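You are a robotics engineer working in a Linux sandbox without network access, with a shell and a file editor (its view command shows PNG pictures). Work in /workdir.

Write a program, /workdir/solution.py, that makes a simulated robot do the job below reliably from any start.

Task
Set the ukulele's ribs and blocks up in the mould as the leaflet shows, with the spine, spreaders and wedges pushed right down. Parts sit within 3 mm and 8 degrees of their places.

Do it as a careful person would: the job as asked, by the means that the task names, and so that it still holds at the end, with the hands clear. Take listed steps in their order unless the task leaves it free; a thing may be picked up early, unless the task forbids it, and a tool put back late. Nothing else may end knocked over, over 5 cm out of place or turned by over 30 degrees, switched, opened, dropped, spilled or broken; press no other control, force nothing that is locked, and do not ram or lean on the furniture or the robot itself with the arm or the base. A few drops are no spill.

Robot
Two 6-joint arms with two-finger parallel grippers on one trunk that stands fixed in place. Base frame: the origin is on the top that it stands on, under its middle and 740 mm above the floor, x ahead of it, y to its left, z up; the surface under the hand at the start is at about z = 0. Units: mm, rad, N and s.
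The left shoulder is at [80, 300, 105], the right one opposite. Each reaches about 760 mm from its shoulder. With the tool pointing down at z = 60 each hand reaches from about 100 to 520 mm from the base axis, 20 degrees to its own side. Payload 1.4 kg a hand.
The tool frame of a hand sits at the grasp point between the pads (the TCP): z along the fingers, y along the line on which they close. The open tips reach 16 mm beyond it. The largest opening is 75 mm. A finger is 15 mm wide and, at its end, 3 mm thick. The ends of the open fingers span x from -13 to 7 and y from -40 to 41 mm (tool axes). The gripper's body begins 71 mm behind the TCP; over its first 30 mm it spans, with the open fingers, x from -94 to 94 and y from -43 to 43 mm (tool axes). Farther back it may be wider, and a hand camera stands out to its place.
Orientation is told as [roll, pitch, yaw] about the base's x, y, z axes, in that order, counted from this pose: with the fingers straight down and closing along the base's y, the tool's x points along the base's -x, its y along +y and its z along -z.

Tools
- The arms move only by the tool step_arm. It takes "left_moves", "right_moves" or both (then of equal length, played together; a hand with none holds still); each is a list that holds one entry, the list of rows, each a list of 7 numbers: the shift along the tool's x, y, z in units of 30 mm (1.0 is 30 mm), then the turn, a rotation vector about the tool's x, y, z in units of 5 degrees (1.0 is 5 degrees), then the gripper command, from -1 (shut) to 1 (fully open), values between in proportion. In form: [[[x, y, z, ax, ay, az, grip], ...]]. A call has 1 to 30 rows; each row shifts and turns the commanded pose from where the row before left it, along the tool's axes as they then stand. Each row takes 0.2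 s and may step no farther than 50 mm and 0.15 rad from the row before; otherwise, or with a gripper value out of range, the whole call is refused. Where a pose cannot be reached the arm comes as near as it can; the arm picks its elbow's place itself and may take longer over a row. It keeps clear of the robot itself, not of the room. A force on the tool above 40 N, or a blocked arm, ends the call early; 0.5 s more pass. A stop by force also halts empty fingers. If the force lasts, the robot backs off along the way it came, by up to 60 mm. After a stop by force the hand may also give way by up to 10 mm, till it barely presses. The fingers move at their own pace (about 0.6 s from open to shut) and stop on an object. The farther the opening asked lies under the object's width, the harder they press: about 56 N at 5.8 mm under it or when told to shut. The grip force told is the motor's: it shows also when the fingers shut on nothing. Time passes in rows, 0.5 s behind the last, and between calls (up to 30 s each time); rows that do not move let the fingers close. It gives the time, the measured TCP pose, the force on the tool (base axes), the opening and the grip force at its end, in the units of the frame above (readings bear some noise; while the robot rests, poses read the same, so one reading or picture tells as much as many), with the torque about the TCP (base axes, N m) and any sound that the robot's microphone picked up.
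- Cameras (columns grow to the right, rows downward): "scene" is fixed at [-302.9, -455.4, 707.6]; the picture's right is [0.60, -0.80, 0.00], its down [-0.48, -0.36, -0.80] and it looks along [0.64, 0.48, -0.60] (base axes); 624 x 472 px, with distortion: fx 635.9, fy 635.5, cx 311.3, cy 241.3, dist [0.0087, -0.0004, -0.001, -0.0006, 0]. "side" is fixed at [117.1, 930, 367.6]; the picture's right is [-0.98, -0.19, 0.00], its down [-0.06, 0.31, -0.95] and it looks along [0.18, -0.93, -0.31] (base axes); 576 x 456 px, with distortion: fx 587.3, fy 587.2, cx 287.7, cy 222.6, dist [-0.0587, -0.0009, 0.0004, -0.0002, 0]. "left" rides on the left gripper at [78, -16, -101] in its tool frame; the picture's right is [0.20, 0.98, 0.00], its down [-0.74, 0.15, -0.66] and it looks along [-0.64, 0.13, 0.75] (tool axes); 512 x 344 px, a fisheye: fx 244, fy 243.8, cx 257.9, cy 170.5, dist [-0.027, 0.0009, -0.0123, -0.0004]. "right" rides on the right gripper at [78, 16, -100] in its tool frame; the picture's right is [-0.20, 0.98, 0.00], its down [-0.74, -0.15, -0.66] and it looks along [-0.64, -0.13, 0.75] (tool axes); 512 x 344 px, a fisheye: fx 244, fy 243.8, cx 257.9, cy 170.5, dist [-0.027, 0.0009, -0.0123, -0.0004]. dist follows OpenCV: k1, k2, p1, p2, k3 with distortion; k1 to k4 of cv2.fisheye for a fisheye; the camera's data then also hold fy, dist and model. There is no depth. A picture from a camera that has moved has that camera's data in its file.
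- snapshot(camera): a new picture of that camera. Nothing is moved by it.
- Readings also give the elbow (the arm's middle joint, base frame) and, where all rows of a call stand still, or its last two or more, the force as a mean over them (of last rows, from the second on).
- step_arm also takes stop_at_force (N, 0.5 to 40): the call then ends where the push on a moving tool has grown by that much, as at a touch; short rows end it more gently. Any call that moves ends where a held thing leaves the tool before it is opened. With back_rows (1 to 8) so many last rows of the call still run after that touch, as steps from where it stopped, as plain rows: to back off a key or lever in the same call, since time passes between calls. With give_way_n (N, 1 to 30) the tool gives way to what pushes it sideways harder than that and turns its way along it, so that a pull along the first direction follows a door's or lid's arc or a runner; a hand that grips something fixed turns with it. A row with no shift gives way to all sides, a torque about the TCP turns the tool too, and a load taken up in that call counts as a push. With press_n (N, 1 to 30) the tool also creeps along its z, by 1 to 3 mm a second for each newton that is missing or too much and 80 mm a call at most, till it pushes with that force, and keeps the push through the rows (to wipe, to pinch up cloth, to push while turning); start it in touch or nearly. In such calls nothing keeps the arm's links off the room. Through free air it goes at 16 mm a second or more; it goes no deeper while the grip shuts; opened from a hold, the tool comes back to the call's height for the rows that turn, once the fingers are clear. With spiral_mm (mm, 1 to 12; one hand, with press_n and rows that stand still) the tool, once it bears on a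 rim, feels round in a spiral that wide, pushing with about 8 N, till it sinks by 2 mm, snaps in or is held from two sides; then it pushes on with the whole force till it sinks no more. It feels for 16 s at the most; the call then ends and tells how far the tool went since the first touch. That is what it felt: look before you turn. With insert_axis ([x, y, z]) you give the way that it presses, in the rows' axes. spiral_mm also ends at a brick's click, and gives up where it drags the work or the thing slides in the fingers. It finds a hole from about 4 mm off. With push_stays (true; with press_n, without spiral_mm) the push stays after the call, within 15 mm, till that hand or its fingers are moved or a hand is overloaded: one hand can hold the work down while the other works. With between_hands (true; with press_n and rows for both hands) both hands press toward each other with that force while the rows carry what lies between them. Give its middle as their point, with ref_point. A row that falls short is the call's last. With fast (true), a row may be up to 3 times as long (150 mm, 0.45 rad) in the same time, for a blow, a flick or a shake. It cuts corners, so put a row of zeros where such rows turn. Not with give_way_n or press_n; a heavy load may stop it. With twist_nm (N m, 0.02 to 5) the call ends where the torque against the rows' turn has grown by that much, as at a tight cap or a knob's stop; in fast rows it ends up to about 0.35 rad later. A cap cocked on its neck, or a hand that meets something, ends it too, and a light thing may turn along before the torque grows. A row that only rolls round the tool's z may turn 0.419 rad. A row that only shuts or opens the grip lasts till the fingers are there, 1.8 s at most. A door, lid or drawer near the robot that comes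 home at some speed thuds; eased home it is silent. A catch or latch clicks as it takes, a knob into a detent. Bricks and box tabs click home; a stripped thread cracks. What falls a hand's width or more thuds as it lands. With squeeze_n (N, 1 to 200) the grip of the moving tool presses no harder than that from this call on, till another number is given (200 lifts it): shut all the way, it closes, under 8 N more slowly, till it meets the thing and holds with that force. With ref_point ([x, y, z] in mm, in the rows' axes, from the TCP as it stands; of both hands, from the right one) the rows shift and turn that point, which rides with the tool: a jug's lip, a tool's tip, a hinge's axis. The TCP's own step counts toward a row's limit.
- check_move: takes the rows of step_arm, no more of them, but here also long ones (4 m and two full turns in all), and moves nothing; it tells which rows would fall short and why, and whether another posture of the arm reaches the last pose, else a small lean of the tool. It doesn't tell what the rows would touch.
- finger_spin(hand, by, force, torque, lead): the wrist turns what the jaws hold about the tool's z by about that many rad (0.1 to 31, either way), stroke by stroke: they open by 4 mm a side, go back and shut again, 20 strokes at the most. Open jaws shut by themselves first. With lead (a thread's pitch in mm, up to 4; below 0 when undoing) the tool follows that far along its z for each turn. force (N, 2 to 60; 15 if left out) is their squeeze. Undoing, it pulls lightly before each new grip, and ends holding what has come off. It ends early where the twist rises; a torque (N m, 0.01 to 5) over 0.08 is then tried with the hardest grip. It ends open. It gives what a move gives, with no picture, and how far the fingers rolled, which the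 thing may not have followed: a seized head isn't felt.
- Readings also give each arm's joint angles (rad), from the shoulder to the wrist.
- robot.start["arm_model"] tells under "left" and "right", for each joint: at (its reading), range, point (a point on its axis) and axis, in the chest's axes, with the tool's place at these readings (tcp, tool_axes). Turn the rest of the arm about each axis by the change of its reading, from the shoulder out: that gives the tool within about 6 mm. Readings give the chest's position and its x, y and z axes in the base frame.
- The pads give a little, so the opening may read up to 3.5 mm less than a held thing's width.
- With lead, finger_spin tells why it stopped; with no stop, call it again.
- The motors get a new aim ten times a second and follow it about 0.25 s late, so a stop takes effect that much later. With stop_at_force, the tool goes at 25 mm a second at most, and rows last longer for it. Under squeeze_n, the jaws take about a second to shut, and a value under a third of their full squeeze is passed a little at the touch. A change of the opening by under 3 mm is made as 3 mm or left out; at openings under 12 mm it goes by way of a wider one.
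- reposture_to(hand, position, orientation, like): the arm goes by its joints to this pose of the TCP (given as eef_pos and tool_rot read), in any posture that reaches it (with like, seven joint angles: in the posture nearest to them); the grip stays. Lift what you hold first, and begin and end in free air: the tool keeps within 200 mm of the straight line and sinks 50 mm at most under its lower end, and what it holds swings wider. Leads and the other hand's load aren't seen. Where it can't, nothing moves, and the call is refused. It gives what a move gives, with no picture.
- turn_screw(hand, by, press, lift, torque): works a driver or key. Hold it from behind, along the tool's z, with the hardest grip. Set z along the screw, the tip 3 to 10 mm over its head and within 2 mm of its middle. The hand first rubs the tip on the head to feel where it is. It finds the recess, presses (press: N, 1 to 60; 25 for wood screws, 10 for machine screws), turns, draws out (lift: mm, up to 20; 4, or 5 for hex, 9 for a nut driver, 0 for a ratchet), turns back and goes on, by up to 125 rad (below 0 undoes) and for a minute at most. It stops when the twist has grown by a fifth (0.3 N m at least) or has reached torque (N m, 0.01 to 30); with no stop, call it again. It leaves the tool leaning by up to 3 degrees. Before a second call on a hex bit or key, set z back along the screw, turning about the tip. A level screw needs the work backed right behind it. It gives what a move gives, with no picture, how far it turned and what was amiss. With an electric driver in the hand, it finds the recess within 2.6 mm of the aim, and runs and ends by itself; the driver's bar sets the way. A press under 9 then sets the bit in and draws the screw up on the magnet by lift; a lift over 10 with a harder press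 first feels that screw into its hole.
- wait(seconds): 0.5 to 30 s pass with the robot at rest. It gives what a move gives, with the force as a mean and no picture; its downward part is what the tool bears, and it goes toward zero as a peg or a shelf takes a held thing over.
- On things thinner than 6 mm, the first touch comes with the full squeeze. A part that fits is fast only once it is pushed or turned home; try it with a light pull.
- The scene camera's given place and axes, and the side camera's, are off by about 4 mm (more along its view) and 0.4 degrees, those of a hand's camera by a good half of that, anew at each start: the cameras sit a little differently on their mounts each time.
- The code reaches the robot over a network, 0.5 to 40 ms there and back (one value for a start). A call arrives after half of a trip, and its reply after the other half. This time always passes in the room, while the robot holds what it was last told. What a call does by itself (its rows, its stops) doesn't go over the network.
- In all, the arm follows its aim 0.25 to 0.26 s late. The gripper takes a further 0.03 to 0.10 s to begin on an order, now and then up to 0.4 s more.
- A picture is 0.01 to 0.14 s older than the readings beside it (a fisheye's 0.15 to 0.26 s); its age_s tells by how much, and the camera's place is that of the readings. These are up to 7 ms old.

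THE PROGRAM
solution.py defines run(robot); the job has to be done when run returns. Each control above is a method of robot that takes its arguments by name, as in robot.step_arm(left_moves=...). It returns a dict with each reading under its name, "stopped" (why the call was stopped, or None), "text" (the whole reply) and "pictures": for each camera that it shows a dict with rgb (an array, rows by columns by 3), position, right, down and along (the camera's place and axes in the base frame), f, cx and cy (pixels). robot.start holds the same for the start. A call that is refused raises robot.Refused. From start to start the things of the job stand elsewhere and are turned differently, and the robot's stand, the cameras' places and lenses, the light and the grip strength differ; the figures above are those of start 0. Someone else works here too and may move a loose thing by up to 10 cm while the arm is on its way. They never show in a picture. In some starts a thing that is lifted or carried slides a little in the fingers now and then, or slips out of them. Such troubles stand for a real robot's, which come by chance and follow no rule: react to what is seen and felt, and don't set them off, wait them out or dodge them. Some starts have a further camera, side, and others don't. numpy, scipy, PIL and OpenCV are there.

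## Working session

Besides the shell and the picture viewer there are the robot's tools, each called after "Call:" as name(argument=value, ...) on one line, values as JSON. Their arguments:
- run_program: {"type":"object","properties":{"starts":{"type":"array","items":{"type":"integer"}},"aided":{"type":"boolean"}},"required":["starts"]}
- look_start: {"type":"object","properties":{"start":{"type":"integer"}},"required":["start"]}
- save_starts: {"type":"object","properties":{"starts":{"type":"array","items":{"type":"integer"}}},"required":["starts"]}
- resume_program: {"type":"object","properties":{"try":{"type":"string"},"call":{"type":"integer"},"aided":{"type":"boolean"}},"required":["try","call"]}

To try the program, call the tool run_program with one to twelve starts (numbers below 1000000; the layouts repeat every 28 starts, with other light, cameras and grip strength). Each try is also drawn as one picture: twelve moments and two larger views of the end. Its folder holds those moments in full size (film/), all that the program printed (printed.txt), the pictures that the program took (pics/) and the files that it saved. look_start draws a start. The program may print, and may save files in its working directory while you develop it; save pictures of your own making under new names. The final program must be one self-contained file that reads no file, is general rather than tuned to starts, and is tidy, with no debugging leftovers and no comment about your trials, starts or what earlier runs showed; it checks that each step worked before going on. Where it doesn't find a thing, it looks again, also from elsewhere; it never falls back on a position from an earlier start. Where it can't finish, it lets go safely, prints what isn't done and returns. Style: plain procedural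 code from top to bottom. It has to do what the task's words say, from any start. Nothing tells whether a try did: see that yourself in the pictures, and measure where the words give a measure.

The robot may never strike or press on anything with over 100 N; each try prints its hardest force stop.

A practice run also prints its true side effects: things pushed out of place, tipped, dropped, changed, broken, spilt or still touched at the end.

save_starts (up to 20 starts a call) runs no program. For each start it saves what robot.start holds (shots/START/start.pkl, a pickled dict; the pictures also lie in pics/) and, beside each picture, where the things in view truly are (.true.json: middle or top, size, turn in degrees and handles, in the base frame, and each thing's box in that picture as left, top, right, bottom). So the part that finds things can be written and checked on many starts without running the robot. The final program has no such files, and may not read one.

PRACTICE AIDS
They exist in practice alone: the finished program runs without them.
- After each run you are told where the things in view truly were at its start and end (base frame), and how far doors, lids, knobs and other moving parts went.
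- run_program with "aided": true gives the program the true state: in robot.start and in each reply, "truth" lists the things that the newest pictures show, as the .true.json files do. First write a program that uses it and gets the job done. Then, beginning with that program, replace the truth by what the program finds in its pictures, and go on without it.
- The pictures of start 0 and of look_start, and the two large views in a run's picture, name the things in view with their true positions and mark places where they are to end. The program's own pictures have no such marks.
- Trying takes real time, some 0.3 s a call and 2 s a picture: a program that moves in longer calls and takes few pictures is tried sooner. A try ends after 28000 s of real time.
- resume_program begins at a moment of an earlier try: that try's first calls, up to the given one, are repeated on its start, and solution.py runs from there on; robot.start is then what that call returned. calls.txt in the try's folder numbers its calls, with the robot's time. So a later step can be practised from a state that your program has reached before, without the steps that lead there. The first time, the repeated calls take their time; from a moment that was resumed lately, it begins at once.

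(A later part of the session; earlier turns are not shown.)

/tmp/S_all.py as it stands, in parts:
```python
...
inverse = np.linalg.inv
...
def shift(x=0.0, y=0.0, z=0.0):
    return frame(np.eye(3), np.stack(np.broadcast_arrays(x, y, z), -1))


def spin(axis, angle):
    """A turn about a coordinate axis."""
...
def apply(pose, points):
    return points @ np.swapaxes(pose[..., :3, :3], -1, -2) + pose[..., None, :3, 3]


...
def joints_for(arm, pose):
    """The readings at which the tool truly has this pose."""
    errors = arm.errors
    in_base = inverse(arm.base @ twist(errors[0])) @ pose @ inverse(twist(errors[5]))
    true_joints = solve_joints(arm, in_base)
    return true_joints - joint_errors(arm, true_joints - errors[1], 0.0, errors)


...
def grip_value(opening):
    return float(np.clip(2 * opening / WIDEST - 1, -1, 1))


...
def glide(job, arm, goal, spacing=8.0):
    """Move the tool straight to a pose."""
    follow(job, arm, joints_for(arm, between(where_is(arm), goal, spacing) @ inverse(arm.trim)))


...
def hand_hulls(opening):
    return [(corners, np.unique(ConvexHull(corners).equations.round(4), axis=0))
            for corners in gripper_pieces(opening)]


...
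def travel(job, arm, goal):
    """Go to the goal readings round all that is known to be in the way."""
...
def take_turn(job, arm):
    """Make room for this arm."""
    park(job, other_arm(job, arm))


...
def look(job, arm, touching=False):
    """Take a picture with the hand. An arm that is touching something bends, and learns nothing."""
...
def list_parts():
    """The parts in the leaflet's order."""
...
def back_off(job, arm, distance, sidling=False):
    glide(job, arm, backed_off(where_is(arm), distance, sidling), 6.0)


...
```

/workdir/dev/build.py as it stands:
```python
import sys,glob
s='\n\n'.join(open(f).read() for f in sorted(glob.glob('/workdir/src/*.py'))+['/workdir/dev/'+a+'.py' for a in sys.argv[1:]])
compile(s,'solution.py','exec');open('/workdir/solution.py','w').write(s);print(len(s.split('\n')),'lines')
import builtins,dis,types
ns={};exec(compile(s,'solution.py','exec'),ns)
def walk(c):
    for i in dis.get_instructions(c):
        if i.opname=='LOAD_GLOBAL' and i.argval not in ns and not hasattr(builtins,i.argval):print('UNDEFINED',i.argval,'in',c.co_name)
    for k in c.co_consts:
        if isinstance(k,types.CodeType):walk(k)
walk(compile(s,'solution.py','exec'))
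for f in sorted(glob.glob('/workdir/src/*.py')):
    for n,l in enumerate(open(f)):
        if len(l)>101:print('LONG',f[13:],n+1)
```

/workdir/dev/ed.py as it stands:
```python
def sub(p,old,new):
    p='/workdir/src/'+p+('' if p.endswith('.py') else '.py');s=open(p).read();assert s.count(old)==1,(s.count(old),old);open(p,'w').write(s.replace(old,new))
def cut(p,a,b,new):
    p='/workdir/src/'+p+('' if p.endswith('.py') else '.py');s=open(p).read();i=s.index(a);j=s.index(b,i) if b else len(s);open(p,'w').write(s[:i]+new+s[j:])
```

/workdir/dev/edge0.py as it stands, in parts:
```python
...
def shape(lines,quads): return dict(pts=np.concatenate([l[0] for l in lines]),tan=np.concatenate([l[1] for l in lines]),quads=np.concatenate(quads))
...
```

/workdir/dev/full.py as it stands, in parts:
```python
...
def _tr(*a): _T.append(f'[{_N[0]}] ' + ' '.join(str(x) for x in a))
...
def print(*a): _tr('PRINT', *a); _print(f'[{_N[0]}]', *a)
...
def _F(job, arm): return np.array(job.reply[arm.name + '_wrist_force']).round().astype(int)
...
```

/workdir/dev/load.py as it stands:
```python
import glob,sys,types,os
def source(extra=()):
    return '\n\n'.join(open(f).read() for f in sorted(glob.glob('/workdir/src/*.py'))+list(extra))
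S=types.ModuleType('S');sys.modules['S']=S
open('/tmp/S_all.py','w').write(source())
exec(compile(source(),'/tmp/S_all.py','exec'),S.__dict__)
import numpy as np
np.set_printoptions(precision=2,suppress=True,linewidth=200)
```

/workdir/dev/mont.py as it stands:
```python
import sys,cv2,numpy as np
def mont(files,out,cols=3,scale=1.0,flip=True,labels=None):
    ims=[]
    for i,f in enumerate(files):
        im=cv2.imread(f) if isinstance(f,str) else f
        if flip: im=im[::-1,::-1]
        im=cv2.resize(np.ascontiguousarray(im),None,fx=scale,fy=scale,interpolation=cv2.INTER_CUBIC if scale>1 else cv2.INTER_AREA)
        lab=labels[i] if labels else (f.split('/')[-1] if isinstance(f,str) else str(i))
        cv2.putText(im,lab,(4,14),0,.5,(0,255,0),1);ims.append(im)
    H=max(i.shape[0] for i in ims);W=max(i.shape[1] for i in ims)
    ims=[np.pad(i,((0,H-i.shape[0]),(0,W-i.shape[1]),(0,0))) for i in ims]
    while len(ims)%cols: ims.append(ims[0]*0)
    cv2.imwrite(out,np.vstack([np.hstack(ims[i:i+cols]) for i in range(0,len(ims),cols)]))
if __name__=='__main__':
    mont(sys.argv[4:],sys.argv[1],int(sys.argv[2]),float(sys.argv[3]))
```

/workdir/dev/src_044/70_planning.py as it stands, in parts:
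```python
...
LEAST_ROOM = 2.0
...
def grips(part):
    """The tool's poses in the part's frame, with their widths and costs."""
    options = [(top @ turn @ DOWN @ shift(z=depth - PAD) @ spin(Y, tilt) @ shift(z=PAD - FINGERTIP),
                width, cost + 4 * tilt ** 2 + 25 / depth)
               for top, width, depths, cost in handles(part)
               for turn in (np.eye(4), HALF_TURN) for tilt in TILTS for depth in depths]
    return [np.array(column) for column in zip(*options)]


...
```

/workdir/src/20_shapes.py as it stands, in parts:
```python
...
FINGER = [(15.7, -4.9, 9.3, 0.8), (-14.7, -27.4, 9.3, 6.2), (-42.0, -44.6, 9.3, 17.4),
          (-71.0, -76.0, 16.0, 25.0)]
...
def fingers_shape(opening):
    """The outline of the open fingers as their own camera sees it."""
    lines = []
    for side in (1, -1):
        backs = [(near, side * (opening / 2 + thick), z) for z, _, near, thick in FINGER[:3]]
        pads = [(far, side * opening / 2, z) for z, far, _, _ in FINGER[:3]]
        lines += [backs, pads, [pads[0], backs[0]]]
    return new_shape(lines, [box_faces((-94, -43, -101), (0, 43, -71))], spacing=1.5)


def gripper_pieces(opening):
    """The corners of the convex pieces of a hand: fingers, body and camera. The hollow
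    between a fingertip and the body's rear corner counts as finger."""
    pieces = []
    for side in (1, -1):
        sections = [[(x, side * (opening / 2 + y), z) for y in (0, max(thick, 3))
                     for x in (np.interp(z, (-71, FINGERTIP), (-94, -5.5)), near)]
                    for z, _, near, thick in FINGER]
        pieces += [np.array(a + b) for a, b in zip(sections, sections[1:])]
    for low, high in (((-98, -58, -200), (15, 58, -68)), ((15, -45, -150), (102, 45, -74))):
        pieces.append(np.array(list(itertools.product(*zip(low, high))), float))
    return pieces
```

```bash
cd /workdir/dev; cat > /tmp/p.py <<'EOF'
from show import *
R,meta=pickle.load(open('/tmp/R.pkl','rb'))
m=(R[:,0]>-105)&(R[:,0]<-40)&(R[:,2]<-30)&(np.abs(R[:,1])<50)
for i in np.unique(R[m,4]).astype(int):
    s=m&(R[:,4]==i);r=R[s]
    if '108' in meta[i][0] and meta[i][3]=='spine': continue
    k=r[:,2].argmin()
    print(meta[i],r[k,:4].round(),'x',r[:,0].min().round(),r[:,0].max().round(),'y',r[:,1].min().round(),r[:,1].max().round())
EOF
PYTHONPATH=.:$PYTHONPATH python3 /tmp/p.py | awk '{k=$1 $3 $4 $5 $6; if(c[k]++<2) print}' | head -70
```

```text
('035_start102', 67, 'neck wedge', 'left rib', 1.3) [-90. -18. -35.  18.] x -99.0 -81.0 y -37.0 -18.0
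('035_start116', 65, 'neck wedge', 'left rib', 1.4) [-77.  -1. -33.   0.] x -95.0 -77.0 y -13.0 5.0
('035_start119', 63, 'neck wedge', 'left rib', 1.6) [-76.   0. -34.  -0.] x -93.0 -76.0 y -11.0 7.0
('035_start119', 269, 'mould', 'tail block', 15.4) [-104.  -40.  -33.   33.] x -105.0 -98.0 y -50.0 -40.0
('035_start119', 352, 'left rib', 'tail block', 15.2) [-78.  28. -33.  20.] x -80.0 -72.0 y 3.0 48.0
('035_start119', 366, 'neck wedge', 'tail block', 29.0) [-46.   6. -38.  -9.] x -58.0 -45.0 y 6.0 21.0
('035_start93', 63, 'tail wedge', 'left rib', 1.4) [-81. -11. -33.  10.] x -99.0 -81.0 y -22.0 -3.0
('035_start94', 113, 'tail wedge', 'right rib', 1.5) [-87.  -5. -34.   4.] x -94.0 -77.0 y -5.0 13.0
('035_start94', 242, 'neck block', 'spine', 17.4) [-104.  -12.  -34.    3.] x -104.0 -101.0 y -12.0 20.0
('035_start94', 244, 'neck block', 'spine', 17.4) [-103.  -15.  -31.    6.] x -103.0 -97.0 y -15.0 -3.0
('035_start94', 250, 'right rib', 'spine', 17.4) [-98. -50. -30.  41.] x -104.0 -98.0 y -50.0 -45.0
('035_start94', 262, 'right rib', 'spine', 17.4) [-97. -49. -30.  41.] x -97.0 -97.0 y -49.0 -49.0
('035_start94', 271, 'left rib', 'spine', 17.4) [-104.   48.  -30.   39.] x -104.0 -102.0 y 48.0 49.0
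('036_start100', 64, 'tail wedge', 'left rib', 1.8) [-86. -14. -36.  13.] x -95.0 -77.0 y -14.0 4.0
('036_start101', 71, 'tail wedge', 'left rib', 1.5) [-77.  -3. -34.   2.] x -95.0 -77.0 y -14.0 4.0
('036_start104', 65, 'tail wedge', 'left rib', 1.8) [-91.  -9. -35.   8.] x -99.0 -81.0 y -27.0 -9.0
('036_start105', 62, 'neck wedge', 'left rib', 1.4) [-105.   -6.  -35.    5.] x -105.0 -100.0 y -6.0 4.0
('036_start105', 172, 'neck wedge', 'tail block', 29.0) [-77.  -0. -37. -14.] x -89.0 -76.0 y -15.0 -0.0
('036_start106', 64, 'tail wedge', 'left rib', 1.4) [-103.   -7.  -33.    7.] x -104.0 -95.0 y -7.0 11.0
('036_start106', 173, 'tail wedge', 'tail block', 29.0) [-96. -49. -35.  34.] x -96.0 -96.0 y -49.0 -49.0
('036_start107', 64, 'neck wedge', 'left rib', 1.7) [-79.  -1. -35.   0.] x -96.0 -79.0 y -13.0 5.0
('036_start95', 65, 'tail wedge', 'left rib', 1.9) [-86.   5. -34.   4.] x -93.0 -75.0 y -13.0 5.0
('036_start95', 227, 'neck block', 'spine', 17.6) [-98. -13. -30.   4.] x -104.0 -98.0 y -13.0 -13.0
('036_start95', 229, 'neck block', 'spine', 17.6) [-100.  -13.  -32.    4.] x -103.0 -100.0 y -13.0 4.0
('036_start97', 64, 'neck wedge', 'left rib', 1.2) [-89.   4. -34.   3.] x -97.0 -79.0 y -15.0 4.0
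('036_start98', 67, 'neck wedge', 'left rib', 1.3) [-95.  -7. -36.   6.] x -95.0 -77.0 y -14.0 5.0
('036_start98', 240, 'neck block', 'spine', 17.5) [-101.  -12.  -34.    3.] x -104.0 -101.0 y -13.0 23.0
('036_start98', 242, 'right rib', 'spine', 17.5) [-101.  -49.  -31.   40.] x -103.0 -40.0 y -49.0 -47.0
('036_start98', 242, 'neck block', 'spine', 17.5) [-104.  -13.  -38.    4.] x -104.0 -101.0 y -13.0 25.0
('036_start98', 244, 'right rib', 'spine', 17.5) [-47. -50. -35.  41.] x -104.0 -42.0 y -50.0 -44.0
('036_start99', 64, 'tail wedge', 'left rib', 1.4) [-89.   4. -35.   4.] x -96.0 -79.0 y -14.0 4.0
('036_start99', 166, 'tail wedge', 'tail block', 29.0) [-81.  17. -31.   2.] x -81.0 -68.0 y 3.0 17.0
('036_start99', 322, 'right rib', 'short spreader', 15.1) [-105.   41.  -42.   34.] x -105.0 -60.0 y 41.0 50.0
('044_start108', 62, 'neck wedge', 'left rib', 1.3) [-89.   5. -34.   4.] x -96.0 -79.0 y -13.0 5.0
('044_start109', 65, 'tail wedge', 'left rib', 1.4) [-78.  -2. -32.   1.] x -96.0 -78.0 y -14.0 5.0
('044_start109', 403, 'medium spreader', 'short spreader', 15.1) [-105.  -13.  -48.    6.] x -105.0 -84.0 y -50.0 50.0
('044_start109', 405, 'medium spreader', 'short spreader', 15.1) [-105.  -40.  -50.   32.] x -105.0 -85.0 y -50.0 50.0
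('044_start111', 95, 'neck wedge', 'right rib', 1.4) [-84.  15. -34.  15.] x -94.0 -77.0 y -3.0 15.0
('044_start111', 344, 'neck block', 'spine', 17.4) [-105.  -14.  -36.    5.] x -105.0 -105.0 y -14.0 24.0
('044_start111', 346, 'right rib', 'spine', 17.4) [-42. -50. -34.  41.] x -103.0 -42.0 y -50.0 -49.0
('044_start111', 346, 'neck block', 'spine', 17.4) [-103.  -15.  -41.    6.] x -103.0 -103.0 y -16.0 23.0
('044_start115', 64, 'tail wedge', 'left rib', 1.8) [-78.  -2. -35.   1.] x -95.0 -78.0 y -14.0 4.0
('044_start115', 116, 'neck wedge', 'right rib', 1.6) [-99.  16. -35.  15.] x -105.0 -91.0 y -3.0 16.0
('044_start115', 221, 'neck block', 'spine', 17.6) [-98. -15. -31.   6.] x -104.0 -98.0 y -15.0 -6.0
('044_start115', 223, 'neck block', 'spine', 17.6) [-98. -15. -32.   7.] x -104.0 -98.0 y -15.0 -1.0
('044_start115', 229, 'right rib', 'spine', 17.6) [-45. -50. -33.  41.] x -104.0 -42.0 y -50.0 -45.0
('044_start115', 234, 'left rib', 'spine', 17.6) [-105.   50.  -31.   41.] x -105.0 -105.0 y 50.0 50.0
('044_start115', 238, 'left rib', 'spine', 17.6) [-104.   50.  -31.   41.] x -104.0 -104.0 y 50.0 50.0
('044_start121', 61, 'tail wedge', 'left rib', 1.8) [-82. -12. -35.  11.] x -100.0 -82.0 y -23.0 -5.0
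('044_start121', 288, 'medium spreader', 'tail block', 29.2) [-105.   39.  -54.   25.] x -105.0 -80.0 y 24.0 44.0
('044_start122', 101, 'tail wedge', 'right rib', 1.4) [-96.   9. -34.   8.] x -96.0 -78.0 y -3.0 15.0
('044_start122', 236, 'neck block', 'spine', 17.6) [-102.  -16.  -34.    7.] x -102.0 -102.0 y -16.0 13.0
('044_start122', 238, 'right rib', 'spine', 17.6) [-45. -50. -33.  41.] x -105.0 -42.0 y -50.0 -47.0
('044_start122', 238, 'neck block', 'spine', 17.6) [-102.  -14.  -40.    5.] x -105.0 -102.0 y -15.0 23.0
('044_start122', 243, 'left rib', 'spine', 17.6) [-105.   50.  -31.   41.] x -105.0 -105.0 y 50.0 50.0
('044_start123', 64, 'tail wedge', 'left rib', 1.6) [-88.   5. -35.   4.] x -95.0 -78.0 y -13.0 5.0
('044_start123', 238, 'right rib', 'spine', 17.4) [-103.  -50.  -31.   41.] x -103.0 -103.0 y -50.0 -50.0
('044_start123', 238, 'neck block', 'spine', 17.4) [-103.  -16.  -38.    7.] x -104.0 -100.0 y -17.0 22.0
('044_start123', 240, 'right rib', 'spine', 17.4) [-104.  -49.  -35.   40.] x -104.0 -104.0 y -49.0 -49.0
('044_start123', 240, 'neck block', 'spine', 17.4) [-104.  -15.  -43.    6.] x -104.0 -101.0 y -17.0 23.0
('044_start128', 64, 'neck wedge', 'left rib', 1.6) [-77.  -2. -34.   1.] x -94.0 -77.0 y -14.0 4.0
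('044_start129', 63, 'neck wedge', 'left rib', 1.8) [-75.  -3. -34.   2.] x -93.0 -75.0 y -15.0 4.0
('046_start111', 95, 'neck wedge', 'right rib', 1.4) [-95.  10. -35.   9.] x -95.0 -78.0 y -2.0 16.0
```

```bash
cd /workdir; cat > dev/probe.py <<'EOF'
def assemble(job):
    arm = job.arms[1]; take_turn(job, arm)
    block = job.parts[3]; top = apply(block.pose, block.shape.skin); top = top[top[:, 2] > 80.5]
    out = []
    def pose(d, y, tilt, z):
        return shift(-99 + d, y, z) @ spin(Y, -np.radians(tilt)) @ np.diag([1., -1, -1, 1])
    arm.grip = grip_value(17)
    travel(job, arm, joints_for(arm, pose(60, 0, 0, 110)))
    tests = [(17, d, 0, 0) for d in (28, 38, 48, 58, 68, 78)] + [(17, d, 0, 16) for d in (50, 62, 74, 86, 98, 110)] + [(17, 74, y, 16) for y in (-22, -32, -42, 22, 32)] + [(op, d, 0, 16) for op in (3, 50) for d in (50, 74, 98)]
    for op, d, y, tilt in tests:
        try:
            arm.grip = grip_value(op)
            glide(job, arm, pose(d, y, tilt, 78)); look(job, arm)
            glide(job, arm, pose(d, y, tilt, 70)); look(job, arm)
            for z in (60, 54, 48, 43, 38, 34):
                glide(job, arm, pose(d, y, tilt, z), 3.0); v = look(job, arm, True)
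                loc = apply(inverse(v.tool), top); F = _F(job, arm)
                out.append((op, d, y, tilt, z, v.tool, F, v.fixed, top))
                _tr('PROBE', op, d, y, tilt, 'z', z, 'at', round(v.tool[2, 3], 1), F, loc.min(0).round(), loc.max(0).round(), '' if v.fixed else 'FREE')
                if v.tool[2, 3] - z > 7: break
            back_off(job, arm, 30)
        except Setback as s:
            _tr('setback', op, d, y, tilt, s)
    _pk.dump(out, open('probe.pkl', 'wb'))
    raise SystemError
EOF
python3 dev/build.py tail full probe
```

```text
2205 lines
```

Call:
resume_program(try="044_start108", call=191)

```text
start 108: the program ran to its end; ended at 560 s after 246 calls; force stops 0; side effects: none; picture: runs/050_start108/film.png
truly, at the start (base frame, mm): bent mahogany rib middle [360.0, -110.0, 28.0], turned -90.0 degrees; bent mahogany rib middle [360.0, 250.0, 28.0], turned 90.0 degrees; wide neck block middle [217.0, -97.0, 36.0], turned -124.0 degrees; narrow tail block middle [89.0, 156.0, 36.0], turned 156.0 degrees; notched spine middle [384.0, -217.0, 20.0], turned 160.0 degrees; long spreader middle [422.0, 359.0, 24.0], turned 30.0 degrees; short spreader middle [187.0, -200.0, 24.0], turned -93.0 degrees; medium spreader middle [198.0, 366.0, 24.0], turned 52.0 degrees; walnut wedge middle [425.0, -82.0, 48.0], turned 0.0 degrees; walnut wedge middle [425.0, 222.0, 48.0], turned 0.0 degrees; brass saddle middle [328.0, 406.0, 7.0], turned -90.0 degrees; brass thumb nut middle [278.0, 408.0, 5.0], turned -90.0 degrees; brass saddle middle [328.0, 454.0, 7.0], turned -90.0 degrees; black tailpiece middle [380.0, 490.0, 6.0], turned 0.0 degrees; silver bridge bar middle [437.0, 490.0, 6.0], turned 0.0 degrees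; brass thumb nut middle [278.0, 457.0, 5.0], turned -90.0 degrees
truly, at the end (base frame, mm): bent mahogany rib middle [359.0, 30.0, 43.0], turned -90.0 degrees; bent mahogany rib middle [359.0, 111.0, 43.0], turned 90.0 degrees; wide neck block middle [466.0, 70.0, 46.0], turned -90.0 degrees; narrow tail block middle [252.0, 71.0, 46.0], turned -90.0 degrees; notched spine middle [384.0, -217.0, 20.0], turned 160.0 degrees; long spreader middle [422.0, 359.0, 24.0], turned 30.0 degrees; short spreader middle [187.0, -200.0, 24.0], turned -93.0 degrees; medium spreader middle [198.0, 366.0, 24.0], turned 52.0 degrees; walnut wedge middle [425.0, -82.0, 48.0], turned 0.0 degrees; walnut wedge middle [425.0, 222.0, 48.0], turned 0.0 degrees; white spacer collar middle [227.0, 498.0, 4.0], turned -90.0 degrees; white spacer collar middle [227.0, 550.0, 4.0], turned -90.0 degrees; brass thumb nut middle [278.0, 457.0, 5.0], turned -90.0 degrees; brass thumb nut middle [278.0, 408.0, 5.0], turned -90.0 degrees; brass thumb nut middle [278.0, 506.0, 5.0], turned -90.0 degrees; brass thumb nut middle [278.0, 555.0, 5.0], turned -90.0 degrees
calls 437 cpu 8 t 560.3
```

```bash
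cd /workdir; grep "PROBE\|setback" runs/050_start108/trace.txt | cut -c1-130
```

```text
[200] PROBE 17 28 0 0 z 60 at 70.3 [3 3 4] [-46. -13. -12.] [-30.  17. -11.] 
[207] PROBE 17 38 0 0 z 60 at 61.5 [1 0 2] [-55. -14. -20.] [-38.  16. -20.] 
[209] PROBE 17 38 0 0 z 54 at 59.4 [2 1 7] [-56. -14. -22.] [-39.  17. -22.] 
[211] PROBE 17 38 0 0 z 48 at 56.1 [ 5  2 10] [-59. -13. -26.] [-43.  18. -26.] 
[218] PROBE 17 48 0 0 z 60 at 54.7 [2 0 2] [-64. -17. -27.] [-47.  13. -26.] 
[220] PROBE 17 48 0 0 z 54 at 52.1 [ 1 -1  5] [-63. -15. -29.] [-47.  15. -29.] 
[222] PROBE 17 48 0 0 z 48 at 50.7 [1 0 7] [-66. -14. -32.] [-50.  16. -31.] 
[224] PROBE 17 48 0 0 z 43 at 50.9 [ 4  3 12] [-66. -14. -32.] [-50.  16. -31.] 
[231] PROBE 17 58 0 0 z 60 at 58.9 [4 6 1] [-73. -16. -22.] [-57.  14. -22.] 
[233] PROBE 17 58 0 0 z 54 at 53.5 [4 6 1] [-73. -16. -28.] [-56.  15. -28.] 
[235] PROBE 17 58 0 0 z 48 at 47.4 [0 1 2] [-71. -14. -33.] [-55.  16. -33.] 
[237] PROBE 17 58 0 0 z 43 at 44.4 [-1  0  2] [-74. -14. -37.] [-57.  16. -37.] 
[239] PROBE 17 58 0 0 z 38 at 43.1 [0 2 6] [-76. -14. -39.] [-60.  16. -38.] 
[241] PROBE 17 58 0 0 z 34 at 42.9 [ 2  1 10] [-76. -14. -39.] [-60.  16. -39.] 
[248] PROBE 17 68 0 0 z 60 at 57.8 [-1  0  2] [-84. -15. -24.] [-67.  16. -24.] 
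[250] PROBE 17 68 0 0 z 54 at 50.9 [-1 -1  2] [-82. -15. -30.] [-66.  16. -30.] 
[252] PROBE 17 68 0 0 z 48 at 49.2 [-2  1  3] [-85. -13. -33.] [-68.  17. -32.] 
[254] PROBE 17 68 0 0 z 43 at 44.0 [0 0 3] [-85. -14. -37.] [-69.  17. -37.] 
[256] PROBE 17 68 0 0 z 38 at 39.0 [0 1 2] [-85. -14. -43.] [-68.  16. -42.] 
[258] PROBE 17 68 0 0 z 34 at 38.5 [2 3 8] [-85. -14. -43.] [-69.  16. -43.] 
[259] setback 17 78 0 0 a pose is out of reach
[265] PROBE 17 50 0 16 z 60 at 67.0 [ 3  2 10] [-62. -15. -33.] [-47.  15. -29.] 
[267] PROBE 17 50 0 16 z 54 at 67.8 [ 3  1 14] [-64. -15. -34.] [-49.  15. -29.] 
[274] PROBE 17 62 0 16 z 60 at 64.6 [2 0 7] [-73. -14. -40.] [-57.  16. -36.] 
[276] PROBE 17 62 0 16 z 54 at 64.4 [ 1  1 10] [-75. -14. -42.] [-59.  16. -37.] 
[283] PROBE 17 74 0 16 z 60 at 59.5 [0 0 4] [-81. -15. -46.] [-65.  15. -41.] 
[285] PROBE 17 74 0 16 z 54 at 61.0 [0 2 6] [-85. -15. -47.] [-69.  15. -42.] 
[292] PROBE 17 86 0 16 z 60 at 58.2 [1 0 5] [-92. -16. -50.] [-76.  14. -46.] 
[294] PROBE 17 86 0 16 z 54 at 58.1 [0 1 8] [-92. -16. -50.] [-76.  14. -46.] 
[296] PROBE 17 86 0 16 z 48 at 58.1 [ 0  1 12] [-92. -16. -50.] [-76.  14. -46.] 
[303] PROBE 17 98 0 16 z 60 at 57.8 [-1 -1  5] [-103.  -15.  -53.] [-88.  15. -49.] 
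[305] PROBE 17 98 0 16 z 54 at 58.3 [3 5 2] [-104.  -16.  -53.] [-88.  14. -49.] 
[307] PROBE 17 98 0 16 z 48 at 58.2 [ 0  1 11] [-104.  -16.  -54.] [-88.  14. -49.] 
[312] setback 17 110 0 16 a pose is out of reach
[318] PROBE 17 74 -22 16 z 60 at 59.8 [1 0 3] [-81. -39. -45.] [-66.  -9. -41.] 
[320] PROBE 17 74 -22 16 z 54 at 60.4 [1 0 6] [-83. -38. -47.] [-67.  -7. -42.] 
[322] PROBE 17 74 -22 16 z 48 at 60.3 [ 2  0 13] [-83. -37. -47.] [-68.  -7. -42.] 
[329] PROBE 17 74 -32 16 z 60 at 59.3 [2 4 1] [-79. -48. -45.] [-64. -17. -41.] 
[331] PROBE 17 74 -32 16 z 54 at 60.4 [ 0 -1  5] [-81. -47. -46.] [-66. -17. -42.] 
[333] PROBE 17 74 -32 16 z 48 at 59.8 [0 0 9] [-84. -47. -48.] [-68. -17. -42.] 
[340] PROBE 17 74 -42 16 z 60 at 59.9 [2 5 0] [-80. -56. -45.] [-65. -26. -40.] 
[342] PROBE 17 74 -42 16 z 54 at 59.7 [-1 -1  5] [-84. -56. -47.] [-68. -25. -42.] 
[344] PROBE 17 74 -42 16 z 48 at 59.7 [ 1 -2 14] [-84. -55. -47.] [-69. -25. -42.] 
[351] PROBE 17 74 22 16 z 60 at 59.7 [-1  0  5] [-80.   5. -45.] [-65.  35. -41.] 
[353] PROBE 17 74 22 16 z 54 at 60.4 [-1 -1  8] [-82.   5. -46.] [-66.  36. -41.] 
[355] PROBE 17 74 22 16 z 48 at 60.7 [ 0  3 14] [-85.   5. -47.] [-69.  36. -42.] 
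[362] PROBE 17 74 32 16 z 60 at 59.8 [ 0 -2  4] [-81.  17. -46.] [-66.  47. -41.] 
[364] PROBE 17 74 32 16 z 54 at 61.4 [ 2  3 10] [-84.  17. -48.] [-69.  47. -43.] 
[371] PROBE 3 50 0 16 z 60 at 67.2 [ 2 -1  9] [-62. -16. -33.] [-47.  14. -28.] 
[378] PROBE 3 74 0 16 z 60 at 59.5 [1 0 5] [-81. -15. -46.] [-65.  15. -41.] 
[380] PROBE 3 74 0 16 z 54 at 60.3 [3 4 2] [-80. -15. -45.] [-65.  15. -40.] 
[382] PROBE 3 74 0 16 z 48 at 61.6 [ 0 -1  8] [-84. -15. -48.] [-69.  15. -42.] 
[389] PROBE 3 98 0 16 z 60 at 63.3 [3 5 2] [-103.  -13.  -48.] [-88.  17. -44.] 
[391] PROBE 3 98 0 16 z 54 at 58.1 [-1  0  6] [-102.  -14.  -53.] [-86.  16. -49.] 
[393] PROBE 3 98 0 16 z 48 at 58.1 [ 0  3 13] [-103.  -14.  -54.] [-87.  16. -49.] 
[400] PROBE 50 50 0 16 z 60 at 59.2 [1 6 0] [-57. -18. -39.] [-41.  12. -35.] 
[402] PROBE 50 50 0 16 z 54 at 51.2 [-1 -2  4] [-55. -17. -47.] [-40.  13. -42.] 
[404] PROBE 50 50 0 16 z 48 at 51.0 [0 0 7] [-55. -15. -47.] [-40.  15. -43.] 
[406] PROBE 50 50 0 16 z 43 at 51.1 [ 0  1 10] [-56. -15. -48.] [-40.  15. -43.] 
[413] PROBE 50 74 0 16 z 60 at 56.7 [2 6 0] [-80. -16. -48.] [-64.  14. -44.] 
[415] PROBE 50 74 0 16 z 54 at 51.7 [ 0 -1  2] [-79. -14. -53.] [-64.  16. -49.] 
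[417] PROBE 50 74 0 16 z 48 at 46.2 [2 0 4] [-78. -15. -59.] [-62.  15. -54.] 
[419] PROBE 50 74 0 16 z 43 at 46.1 [1 0 8] [-78. -15. -59.] [-62.  15. -54.] 
[421] PROBE 50 74 0 16 z 38 at 46.7 [ 1  2 12] [-77. -15. -58.] [-62.  16. -54.] 
[428] PROBE 50 98 0 16 z 60 at 57.1 [0 0 3] [-103.  -14.  -55.] [-87.  16. -50.] 
[430] PROBE 50 98 0 16 z 54 at 55.4 [0 0 2] [-102.  -13.  -57.] [-87.  17. -52.] 
[432] PROBE 50 98 0 16 z 48 at 48.5 [0 1 2] [-100.  -14.  -63.] [-85.  16. -59.] 
[434] PROBE 50 98 0 16 z 43 at 47.2 [0 1 8] [-100.  -14.  -64.] [-84.  16. -59.] 
[436] PROBE 50 98 0 16 z 38 at 47.0 [ 0  3 11] [-100.  -14.  -64.] [-85.  16. -59.] 
```

```bash
cd /workdir/dev; sed -n 24,32p ../src/20_shapes.py; cat > /tmp/e1.py <<'EOF'
from ed import *
cut('20_shapes','def gripper_pieces(',None,'''def gripper_pieces(opening):
    """The corners of the convex pieces of a hand: fingers, body and camera."""
    pieces = []
    for side in (1, -1):
        sections = [[(x, side * (opening / 2 + y), z) for x in (rear, front)
                     for y in (0, max(thick, 3))] for z, rear, _, front, thick in FINGER]
        pieces += [np.array(a + b) for a, b in zip(sections, sections[1:])]
    for outline, half in ((HAND_BODY, 58), (itertools.product((15, 102), (-150, -74)), 45)):
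        pieces.append(np.array([(x, y, z) for x, z in outline for y in (-half, half)], float))
    return pieces
''')
sub('20_shapes','''        backs = [(near, side * (opening / 2 + thick), z) for z, _, near, thick in FINGER[:3]]
        pads = [(far, side * opening / 2, z) for z, far, _, _ in FINGER[:3]]
''','''        backs = [(front, side * (opening / 2 + thick), z) for z, _, _, front, thick in FINGER[:3]]
        pads = [(pad, side * opening / 2, z) for z, _, pad, _, _ in FINGER[:3]]
''')
EOF
PYTHONPATH=.:$PYTHONPATH python3 /tmp/e1.py
```

```text
HOLDER_FLOOR = 3.5
LEAFLET = (420.0, 297.0, 0.52)

# A finger's sections along the tool's z: z, the far and near x, and the thickness.
FINGER = [(15.7, -4.9, 9.3, 0.8), (-14.7, -27.4, 9.3, 6.2), (-42.0, -44.6, 9.3, 17.4),
          (-71.0, -76.0, 16.0, 25.0)]
FINGERTIP = 16.0
WIDEST = 75.0
```

```bash
cd /workdir/dev; cat > /tmp/e1.py <<'EOF'
from ed import *
cut('20_shapes',"# A finger's sections along",'FINGERTIP = 16.0','''# A finger's sections along the tool's z: z, the x of its rear, of its pad's rear and of its
# front, and its thickness. The hand's body is given by its outline in x and z.
FINGER = [(15.7, -5.7, -4.9, 9.3, 0.8), (-14.7, -32.4, -27.4, 9.3, 6.2),
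          (-42.0, -65.0, -44.6, 9.3, 17.4), (-71.0, -98.0, -76.0, 16.0, 25.0)]
HAND_BODY = [(-98, -49), (-67, -42), (-30, -42), (15, -66), (15, -200), (-98, -200)]
''')
EOF
PYTHONPATH=.:$PYTHONPATH python3 /tmp/e1.py; (PYTHONPATH=.:$PYTHONPATH OMP_NUM_THREADS=1 python3 t24.py $(seq 0 9) > /tmp/plan_a.txt 2>&1 &) ; sleep 5; PYTHONPATH=.:$PYTHONPATH OMP_NUM_THREADS=1 timeout 560 python3 t24.py $(seq 10 27) > /tmp/plan_b.txt 2>&1; sleep 20; cat /tmp/plan_a.txt /tmp/plan_b.txt > /tmp/plan_new.txt; python3 - <<'EOF'
a={l.split()[0]:l for l in open('/tmp/plan_old.txt')};b={l.split()[0]:l for l in open('/tmp/plan_new.txt')}
for k in a:
    print(a[k].rstrip());print(b.get(k,'').rstrip())
EOF
```

```text
0 [310. 120.] l1.8/0 r2.6/-16 l3.6/-8 l7.0/16> l1.7/0 r3.7/-28 l2.0/0 l5.1/-36 l2.4/-8 l2.7/-16 l3.5/-24 19s
0 [310. 120.] l1.8/0 r2.6/-16 l3.6/-8 l7.2/8 r3.7/-28 l2.0/0 l5.1/-36 l2.4/-8 l2.7/-16 l3.5/-24 16s
1 [360. -30.] l2.2/-8 r2.2/-8 r5.2/8> r3.4/-28 r2.6/-8 r1.2/-8 l2.3/-8 r2.3/-8 r2.9/-16 l4.0/-40 r3.5/-24 16s
1 [360. -30.] l2.2/-8 r2.2/-8 r5.2/8> r3.4/-28 r2.6/-8 r1.2/-8 l2.3/-8 r2.3/-8 r2.9/-16 l4.0/-40 r3.5/-24 15s
2 [310.  20.] l1.8/0 r2.2/-8 l3.7/-24 r2.6/0 r1.2/-8 l2.1/0 r5.1/-8 l5.0/16> l2.4/-8 l3.0/-24 r3.8/-28 18s
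2 [310.  20.] l1.8/0 r2.2/-8 l3.7/-24 r2.6/0 r1.2/-8 l2.1/0 r5.1/-8 l5.0/16> l2.4/-8 l3.0/-24 r3.8/-28 16s
3 [ 360. -230.] r1.8/0 r1.8/0 r2.8/-16 r2.4/0 r1.1/0 l3.7/-36 r2.3/-8 r2.4/-8 r2.6/-16 r3.3/-8 10s
3 [ 360. -230.] r1.8/0 r1.8/0 r2.8/-16 r2.4/0 r1.1/0 l3.7/-36 r2.3/-8 r2.4/-8 r2.6/-16 r3.3/-8 10s
4 [310.  20.] l1.8/0 r2.2/-8 l3.1/-24 l2.1/0 r3.3/0> r1.2/-8 l2.3/-8 r3.4/-8 l2.9/-16 l3.0/-24 r3.8/-28 10s
4 [310.  20.] l1.8/0 r2.2/-8 l3.1/-24 l2.1/0 r3.3/0> r1.2/-8 l2.3/-8 r3.4/-8 l2.9/-16 l3.0/-24 r3.8/-28 9s
5 [360. -30.] l2.2/-8 r2.2/-8 r3.4/-28 r1.9/0 r1.2/-8 l2.3/-8 r2.3/-8 l6.1/16> r2.7/-16 l4.0/-40 r3.5/-24 121s
5 [360. -30.] l2.2/-8 r2.2/-8 r3.4/-28 r1.9/0 r1.2/-8 l2.3/-8 r2.3/-8 l6.1/16> r2.7/-16 l4.0/-40 r3.5/-24 107s
6 [360. 120.] l1.8/0 r2.8/-16 l2.8/-16 l13.2/32s> l1.7/0 r3.3/0> l1.2/-8 l2.3/-8 l2.4/-8 l2.4/-8 l3.0/-24 l3.8/-28 29s
6 [360. 120.] l1.8/0 r2.8/-16 l2.8/-16 l14.6/28s> l1.7/0 r3.3/0> l1.2/-8 l2.3/-8 l2.4/-8 l2.4/-8 l3.0/-24 l3.8/-28 24s
7 [360. 120.] l1.8/0 r2.8/-16 l2.8/-16 l13.2/40s> l1.7/0 r4.7/-32 l2.0/0 l2.6/0 l2.4/-8 l3.0/-24 l3.8/-28 27s
7 [360. 120.] l1.8/0 r2.8/-16 l2.8/-16 l13.6/24> l1.7/0 r4.7/-32 l2.0/0 l2.6/0 l2.4/-8 l3.0/-24 l3.8/-28 21s
8 [ 360. -130.] l2.6/-16 r2.1/0 r2.8/-16 r3.2/-24 r3.3/0> r1.2/0 l2.5/-16 r2.6/-8 r2.4/-8 r3.2/-28 r3.3/-16 10s
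8 [ 360. -130.] l2.6/-16 r2.1/0 r2.8/-16 r3.2/-24 r3.3/0> r1.2/0 l2.5/-16 r2.6/-8 r2.4/-8 r3.2/-28 r3.3/-16 9s
9 [360. 120.] l1.8/0 r2.8/-16 l2.8/-16 l15.5/32s> l1.7/0 l3.8/-28 l2.2/-8 l3.3/-16 l2.4/-8 l3.0/-24 l3.8/-28 58s

10 [ 360. -130.] l2.6/-16 r2.1/0 r4.6/0> r2.8/-16 r1.7/0 r3.4/-8> r1.2/0 l2.5/-16 r2.3/-8 r2.4/-8 r3.2/-28 r3.3/-16 19s
10 [ 360. -130.] l2.6/-16 r2.1/0 r4.6/0> r2.8/-16 r1.7/0 r3.4/-8> r1.2/0 l2.5/-16 r2.3/-8 r2.4/-8 r3.2/-28 r3.3/-16 17s
11 [360. 120.] l1.8/0 r2.8/-16 l2.8/-16 l2.0/0 r3.3/0> l1.2/-8 l2.2/-8 r4.7/-36 l2.4/-8 l3.0/-24 l3.8/-28 12s
11 [360. 120.] l1.8/0 r2.8/-16 l2.8/-16 l2.0/0 r3.3/0> l1.2/-8 l2.2/-8 r4.7/-36 l2.4/-8 l3.0/-24 l3.8/-28 11s
12 [360.  70.] l1.8/0 r2.6/-16 l3.1/-24 l1.7/0 r3.3/0> l1.2/-8 l2.2/0 l2.8/-16 l3.5/-16 l3.0/-24 r4.1/-32 8s
12 [360.  70.] l1.8/0 r2.6/-16 l3.1/-24 l1.7/0 r3.3/0> l1.2/-8 l2.2/0 l2.8/-16 l3.5/-16 l3.0/-24 r4.1/-32 8s
13 [360. 120.] l1.8/0 r2.8/-16 l2.8/-16 r5.8/32 r4.7/-32 l2.2/-8 l2.3/-8 l3.6/8 l3.0/-24 l3.8/-28 7s
13 [360. 120.] l1.8/0 r2.8/-16 l2.8/-16 l8.1/16> l1.7/0 r4.7/-32 l2.2/-8 l2.3/-8 l3.6/8 l3.0/-24 l3.8/-28 38s
14 [310. 120.] l1.8/0 r2.6/-16 l2.8/-16 l1.7/0 r3.2/0> l1.1/0 l2.0/0 r3.5/-28 l2.4/-8 l2.7/-16 l3.5/-24 9s
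14 [310. 120.] l1.8/0 r2.6/-16 l2.8/-16 l1.7/0 r3.2/0> l1.1/0 l2.0/0 r3.5/-28 l2.4/-8 l2.7/-16 l3.5/-24 9s
15 [260.  70.] l1.8/0 r2.2/-8 r3.5/-28 l2.0/0 r1.6/-16 l2.0/0 r6.0/16> r2.3/-8 l3.2/-8 l2.8/-16 l4.2/-24 23s
15 [260.  70.] l1.8/0 r2.2/-8 r3.5/-28 l2.0/0 r1.6/-16 l2.0/0 r6.0/16> r2.3/-8 l3.2/-8 l2.8/-16 l4.2/-24 19s
16 [360. 120.] l1.8/0 r2.8/-16 l3.1/-24 l2.5/0 r4.7/-32 l2.2/-8 r5.2/-36 l2.4/-8 l3.0/-24 l3.8/-28 16s
16 [360. 120.] l1.8/0 r2.8/-16 l3.1/-24 l2.5/0 r4.7/-32 l2.2/-8 r5.2/-36 l2.4/-8 l3.0/-24 l3.8/-28 15s
17 [360. 120.] l1.8/0 r3.8/-16 l3.2/-24 l1.7/0 r4.7/-32 l2.3/-8 r4.9/-36 l2.4/-8 l3.0/-24 l3.8/-28 10s
17 [360. 120.] l1.8/0 r3.8/-16 l3.2/-24 l1.7/0 r4.7/-32 l2.3/-8 r4.9/-36 l2.4/-8 l3.0/-24 l3.8/-28 9s
18 [360.  70.] l1.8/0 r2.6/-16 l3.1/-24 l9.0/36s> l1.7/0 r2.9/-24 l2.2/-8 r3.4/-16 l3.6/0 l3.0/-24 r4.1/-32 17s
18 [360.  70.] l1.8/0 r2.6/-16 l3.1/-24 l9.3/32s> l1.7/0 r2.9/-24 l2.2/-8 r3.4/-16 l3.6/0 l3.0/-24 r4.1/-32 17s
19 [360. -30.] l2.2/-8 r2.2/-8 r3.4/-28 r1.9/0 r3.3/0> r1.2/-8 l2.3/-8 r5.3/16> r2.3/-8 l4.3/-32 l4.0/-40 r3.5/-24 18s
19 [360. -30.] l2.2/-8 r2.2/-8 r3.4/-28 r1.9/0 r3.3/0> r1.2/-8 l2.3/-8 r5.3/16> r2.3/-8 l4.3/-32 l4.0/-40 r3.5/-24 16s
20 [360.  70.] l1.8/0 r2.8/-16 l3.1/-24 l1.7/0 r3.6/-16> l1.2/-8 l2.2/-8 l3.1/-16 l3.5/0 l3.0/-24 r4.1/-32 8s
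20 [360.  70.] l1.8/0 r2.8/-16 l3.1/-24 l1.7/0 r3.6/-16> l1.2/-8 l2.3/-8 l3.1/-16 l3.5/0 l3.0/-24 r4.1/-32 7s
21 [360.  70.] l1.8/0 r2.6/-16 l3.1/-24 l1.7/0 r3.3/0> l1.2/-8 l2.0/0 r3.9/-28 l3.6/0 l3.0/-24 r4.1/-32 10s
21 [360.  70.] l1.8/0 r2.6/-16 l3.1/-24 l1.7/0 r3.3/0> l1.2/-8 l2.0/0 r3.9/-28 l3.6/0 l3.0/-24 r4.1/-32 9s
22 [360.  70.] l1.8/0 r2.6/-16 l3.1/-24 l1.7/0 r2.9/-24 l2.2/-8 r3.3/-28 l2.8/-16 l3.0/-24 r4.1/-32 8s
22 [360.  70.] l1.8/0 r2.6/-16 l3.1/-24 l1.7/0 r2.9/-24 l2.2/-8 r3.3/-28 l2.8/-16 l3.0/-24 r4.1/-32 6s
23 [360.  70.] l1.8/0 r2.6/-16 l3.1/-24 l1.7/0 r3.3/0> l1.2/-8 l2.5/-16 l3.1/-16 l2.7/-8 l3.0/-24 r4.1/-32 9s
23 [360.  70.] l1.8/0 r2.6/-16 l3.1/-24 l1.7/0 r3.3/0> l1.2/-8 l2.5/-16 l3.1/-16 l2.7/-8 l3.0/-24 r4.1/-32 7s
24 [360.  70.] l1.8/0 r2.6/-16 l3.1/-24 l1.7/0 r3.3/0> l1.2/-8 l2.0/0 l2.8/-16 l3.5/0 l3.0/-24 r4.1/-32 8s
24 [360.  70.] l1.8/0 r2.6/-16 l3.1/-24 l1.7/0 r3.3/0> l1.2/-8 l2.0/0 l2.8/-16 l3.5/0 l3.0/-24 r4.1/-32 7s
25 [360.  70.] l1.8/0 r2.6/-16 l3.1/-24 l1.7/0 r3.3/0> l1.2/-8 l2.3/-8 r4.7/16> l2.3/-8 l2.8/-16 l3.0/-24 r4.1/-32 16s
25 [360.  70.] l1.8/0 r2.6/-16 l3.1/-24 l1.7/0 r3.3/0> l1.2/-8 l2.3/-8 r4.7/16> l2.3/-8 l2.8/-16 l3.0/-24 r4.1/-32 12s
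26 [360. -30.] l2.2/-8 r2.2/-8 r4.0/-24 l2.7/-16 r1.2/-8 l2.3/-8 r2.8/-16 l5.0/16> r2.7/-16 l4.0/-40 r3.5/-24 13s
26 [360. -30.] l2.2/-8 r2.2/-8 r4.0/-24 l2.7/-16 r1.2/-8 l2.3/-8 r2.8/-16 l5.0/16> r2.7/-16 l4.0/-40 r3.5/-24 11s
27 [ 360. -130.] l2.6/-16 r2.1/0 r2.8/-16 r1.7/0 r3.4/-8> r1.2/0 l2.5/-16 r2.4/0 r2.9/-8 r3.2/-28 r3.3/-16 8s
27 [ 360. -130.] l2.6/-16 r2.1/0 r2.8/-16 r1.7/0 r3.4/-8> r1.2/0 l2.5/-16 r2.4/0 r2.9/-8 r3.2/-28 r3.3/-16 6s
```

```bash
cd /workdir; cat /tmp/plan_a.txt | tail -2; sed -n 24,34p src/20_shapes.py; tail -14 src/20_shapes.py; ls runs | tail -3
```

```text
8 [ 360. -130.] l2.6/-16 r2.1/0 r2.8/-16 r3.2/-24 r3.3/0> r1.2/0 l2.5/-16 r2.6/-8 r2.4/-8 r3.2/-28 r3.3/-16 9s
9 [360. 120.] l1.8/0 r2.8/-16 l2.8/-16 l16.3/28s> l1.7/0 l3.8/-28 l2.3/-8 l3.3/-16 l2.4/-8 l3.0/-24 l3.8/-28 48s
HOLDER_FLOOR = 3.5
LEAFLET = (420.0, 297.0, 0.52)

# A finger's sections along the tool's z: z, the x of its rear, of its pad's rear and of its
# front, and its thickness. The hand's body is given by its outline in x and z.
FINGER = [(15.7, -5.7, -4.9, 9.3, 0.8), (-14.7, -32.4, -27.4, 9.3, 6.2),
          (-42.0, -65.0, -44.6, 9.3, 17.4), (-71.0, -98.0, -76.0, 16.0, 25.0)]
HAND_BODY = [(-98, -49), (-67, -42), (-30, -42), (15, -66), (15, -200), (-98, -200)]
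FINGERTIP = 16.0
WIDEST = 75.0

        lines += [backs, pads, [pads[0], backs[0]]]
    return new_shape(lines, [box_faces((-94, -43, -101), (0, 43, -71))], spacing=1.5)


def gripper_pieces(opening):
    """The corners of the convex pieces of a hand: fingers, body and camera."""
    pieces = []
    for side in (1, -1):
        sections = [[(x, side * (opening / 2 + y), z) for x in (rear, front)
                     for y in (0, max(thick, 3))] for z, rear, _, front, thick in FINGER]
        pieces += [np.array(a + b) for a, b in zip(sections, sections[1:])]
    for outline, half in ((HAND_BODY, 58), (itertools.product((15, 102), (-150, -74)), 45)):
        pieces.append(np.array([(x, y, z) for x, z in outline for y in (-half, half)], float))
    return pieces
048_start108
049_start108
050_start108
```

```bash
cd /workdir/dev; cat > /tmp/e1.py <<'EOF'
from ed import *
sub('70_planning','''    return [np.array(column) for column in zip(*options)]
''','''    holds, widths, costs = (np.array(column) for column in zip(*options))
    in_hand = apply(inverse(holds), part.shape.points[::4])
    free = np.all([(in_hand @ planes[:, :3].T + planes[:, 3]).max(-1).min(-1) > LEAST_ROOM
                   for _, planes in hand_hulls(0)[-2:]], 0)
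    return holds[free], widths[free], costs[free]
''')
sub('70_planning','''    """The tool's poses in the part's frame, with their widths and costs."""''','''    """The tool's poses in the part's frame that keep it off the hand's body and camera, with
    their widths and costs."""''')
EOF
cat > /tmp/p.py <<'EOF'
from show import *
import time,collections
for p in list_parts():
    t=time.time();h,w,c=grips(p);print(p.name,len(h),round(time.time()-t,3),sorted(collections.Counter(np.degrees(np.arcsin(h[:,2,0])).round().astype(int).tolist()).items()))
EOF
PYTHONPATH=.:$PYTHONPATH python3 /tmp/e1.py; PYTHONPATH=.:$PYTHONPATH python3 /tmp/p.py; grep -n "::4" ../src/70_planning.py
```

```text
left rib 698 0.08 [(-44, 26), (-40, 33), (-36, 48), (-32, 60), (-28, 60), (-24, 60), (-16, 60), (-8, 60), (0, 60), (8, 60), (16, 60), (24, 60), (28, 23), (32, 15), (36, 9), (40, 4)]
right rib 698 0.064 [(-44, 26), (-40, 33), (-36, 48), (-32, 60), (-28, 60), (-24, 60), (-16, 60), (-8, 60), (0, 60), (8, 60), (16, 60), (24, 60), (28, 23), (32, 15), (36, 9), (40, 4)]
neck block 1360 0.061 [(-44, 80), (-40, 80), (-36, 80), (-32, 80), (-28, 80), (-24, 80), (-16, 80), (-8, 80), (0, 80), (8, 80), (16, 80), (24, 80), (28, 80), (32, 80), (36, 80), (40, 80), (44, 80)]
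tail block 1360 0.059 [(-44, 80), (-40, 80), (-36, 80), (-32, 80), (-28, 80), (-24, 80), (-16, 80), (-8, 80), (0, 80), (8, 80), (16, 80), (24, 80), (28, 80), (32, 80), (36, 80), (40, 80), (44, 80)]
spine 513 0.041 [(-44, 31), (-40, 36), (-36, 39), (-32, 40), (-28, 40), (-24, 40), (-16, 40), (-8, 40), (0, 40), (8, 40), (16, 40), (24, 32), (28, 22), (32, 13), (36, 10), (40, 6), (44, 4)]
long spreader 976 0.066 [(-44, 62), (-40, 68), (-36, 70), (-32, 70), (-28, 70), (-24, 70), (-16, 70), (-8, 70), (0, 70), (8, 70), (16, 70), (24, 60), (28, 48), (32, 34), (36, 28), (40, 24), (44, 22)]
short spreader 1104 0.061 [(-44, 70), (-40, 70), (-36, 70), (-32, 70), (-28, 70), (-24, 70), (-16, 70), (-8, 70), (0, 70), (8, 70), (16, 70), (24, 68), (28, 64), (32, 60), (36, 52), (40, 46), (44, 44)]
medium spreader 1064 0.063 [(-44, 70), (-40, 70), (-36, 70), (-32, 70), (-28, 70), (-24, 70), (-16, 70), (-8, 70), (0, 70), (8, 70), (16, 70), (24, 66), (28, 58), (32, 52), (36, 42), (40, 40), (44, 36)]
neck wedge 1020 0.046 [(-44, 60), (-40, 60), (-36, 60), (-32, 60), (-28, 60), (-24, 60), (-16, 60), (-8, 60), (0, 60), (8, 60), (16, 60), (24, 60), (28, 60), (32, 60), (36, 60), (40, 60), (44, 60)]
tail wedge 1020 0.044 [(-44, 60), (-40, 60), (-36, 60), (-32, 60), (-28, 60), (-24, 60), (-16, 60), (-8, 60), (0, 60), (8, 60), (16, 60), (24, 60), (28, 60), (32, 60), (36, 60), (40, 60), (44, 60)]
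41:    in_hand = apply(inverse(holds), part.shape.points[::4])
160:    holds, _, costs = (column[::4] for column in grips(part))
```

```bash
cd /workdir; python3 dev/build.py tail full; rm -rf dev/src_051; cp -r src dev/src_051
```

```text
2183 lines
```

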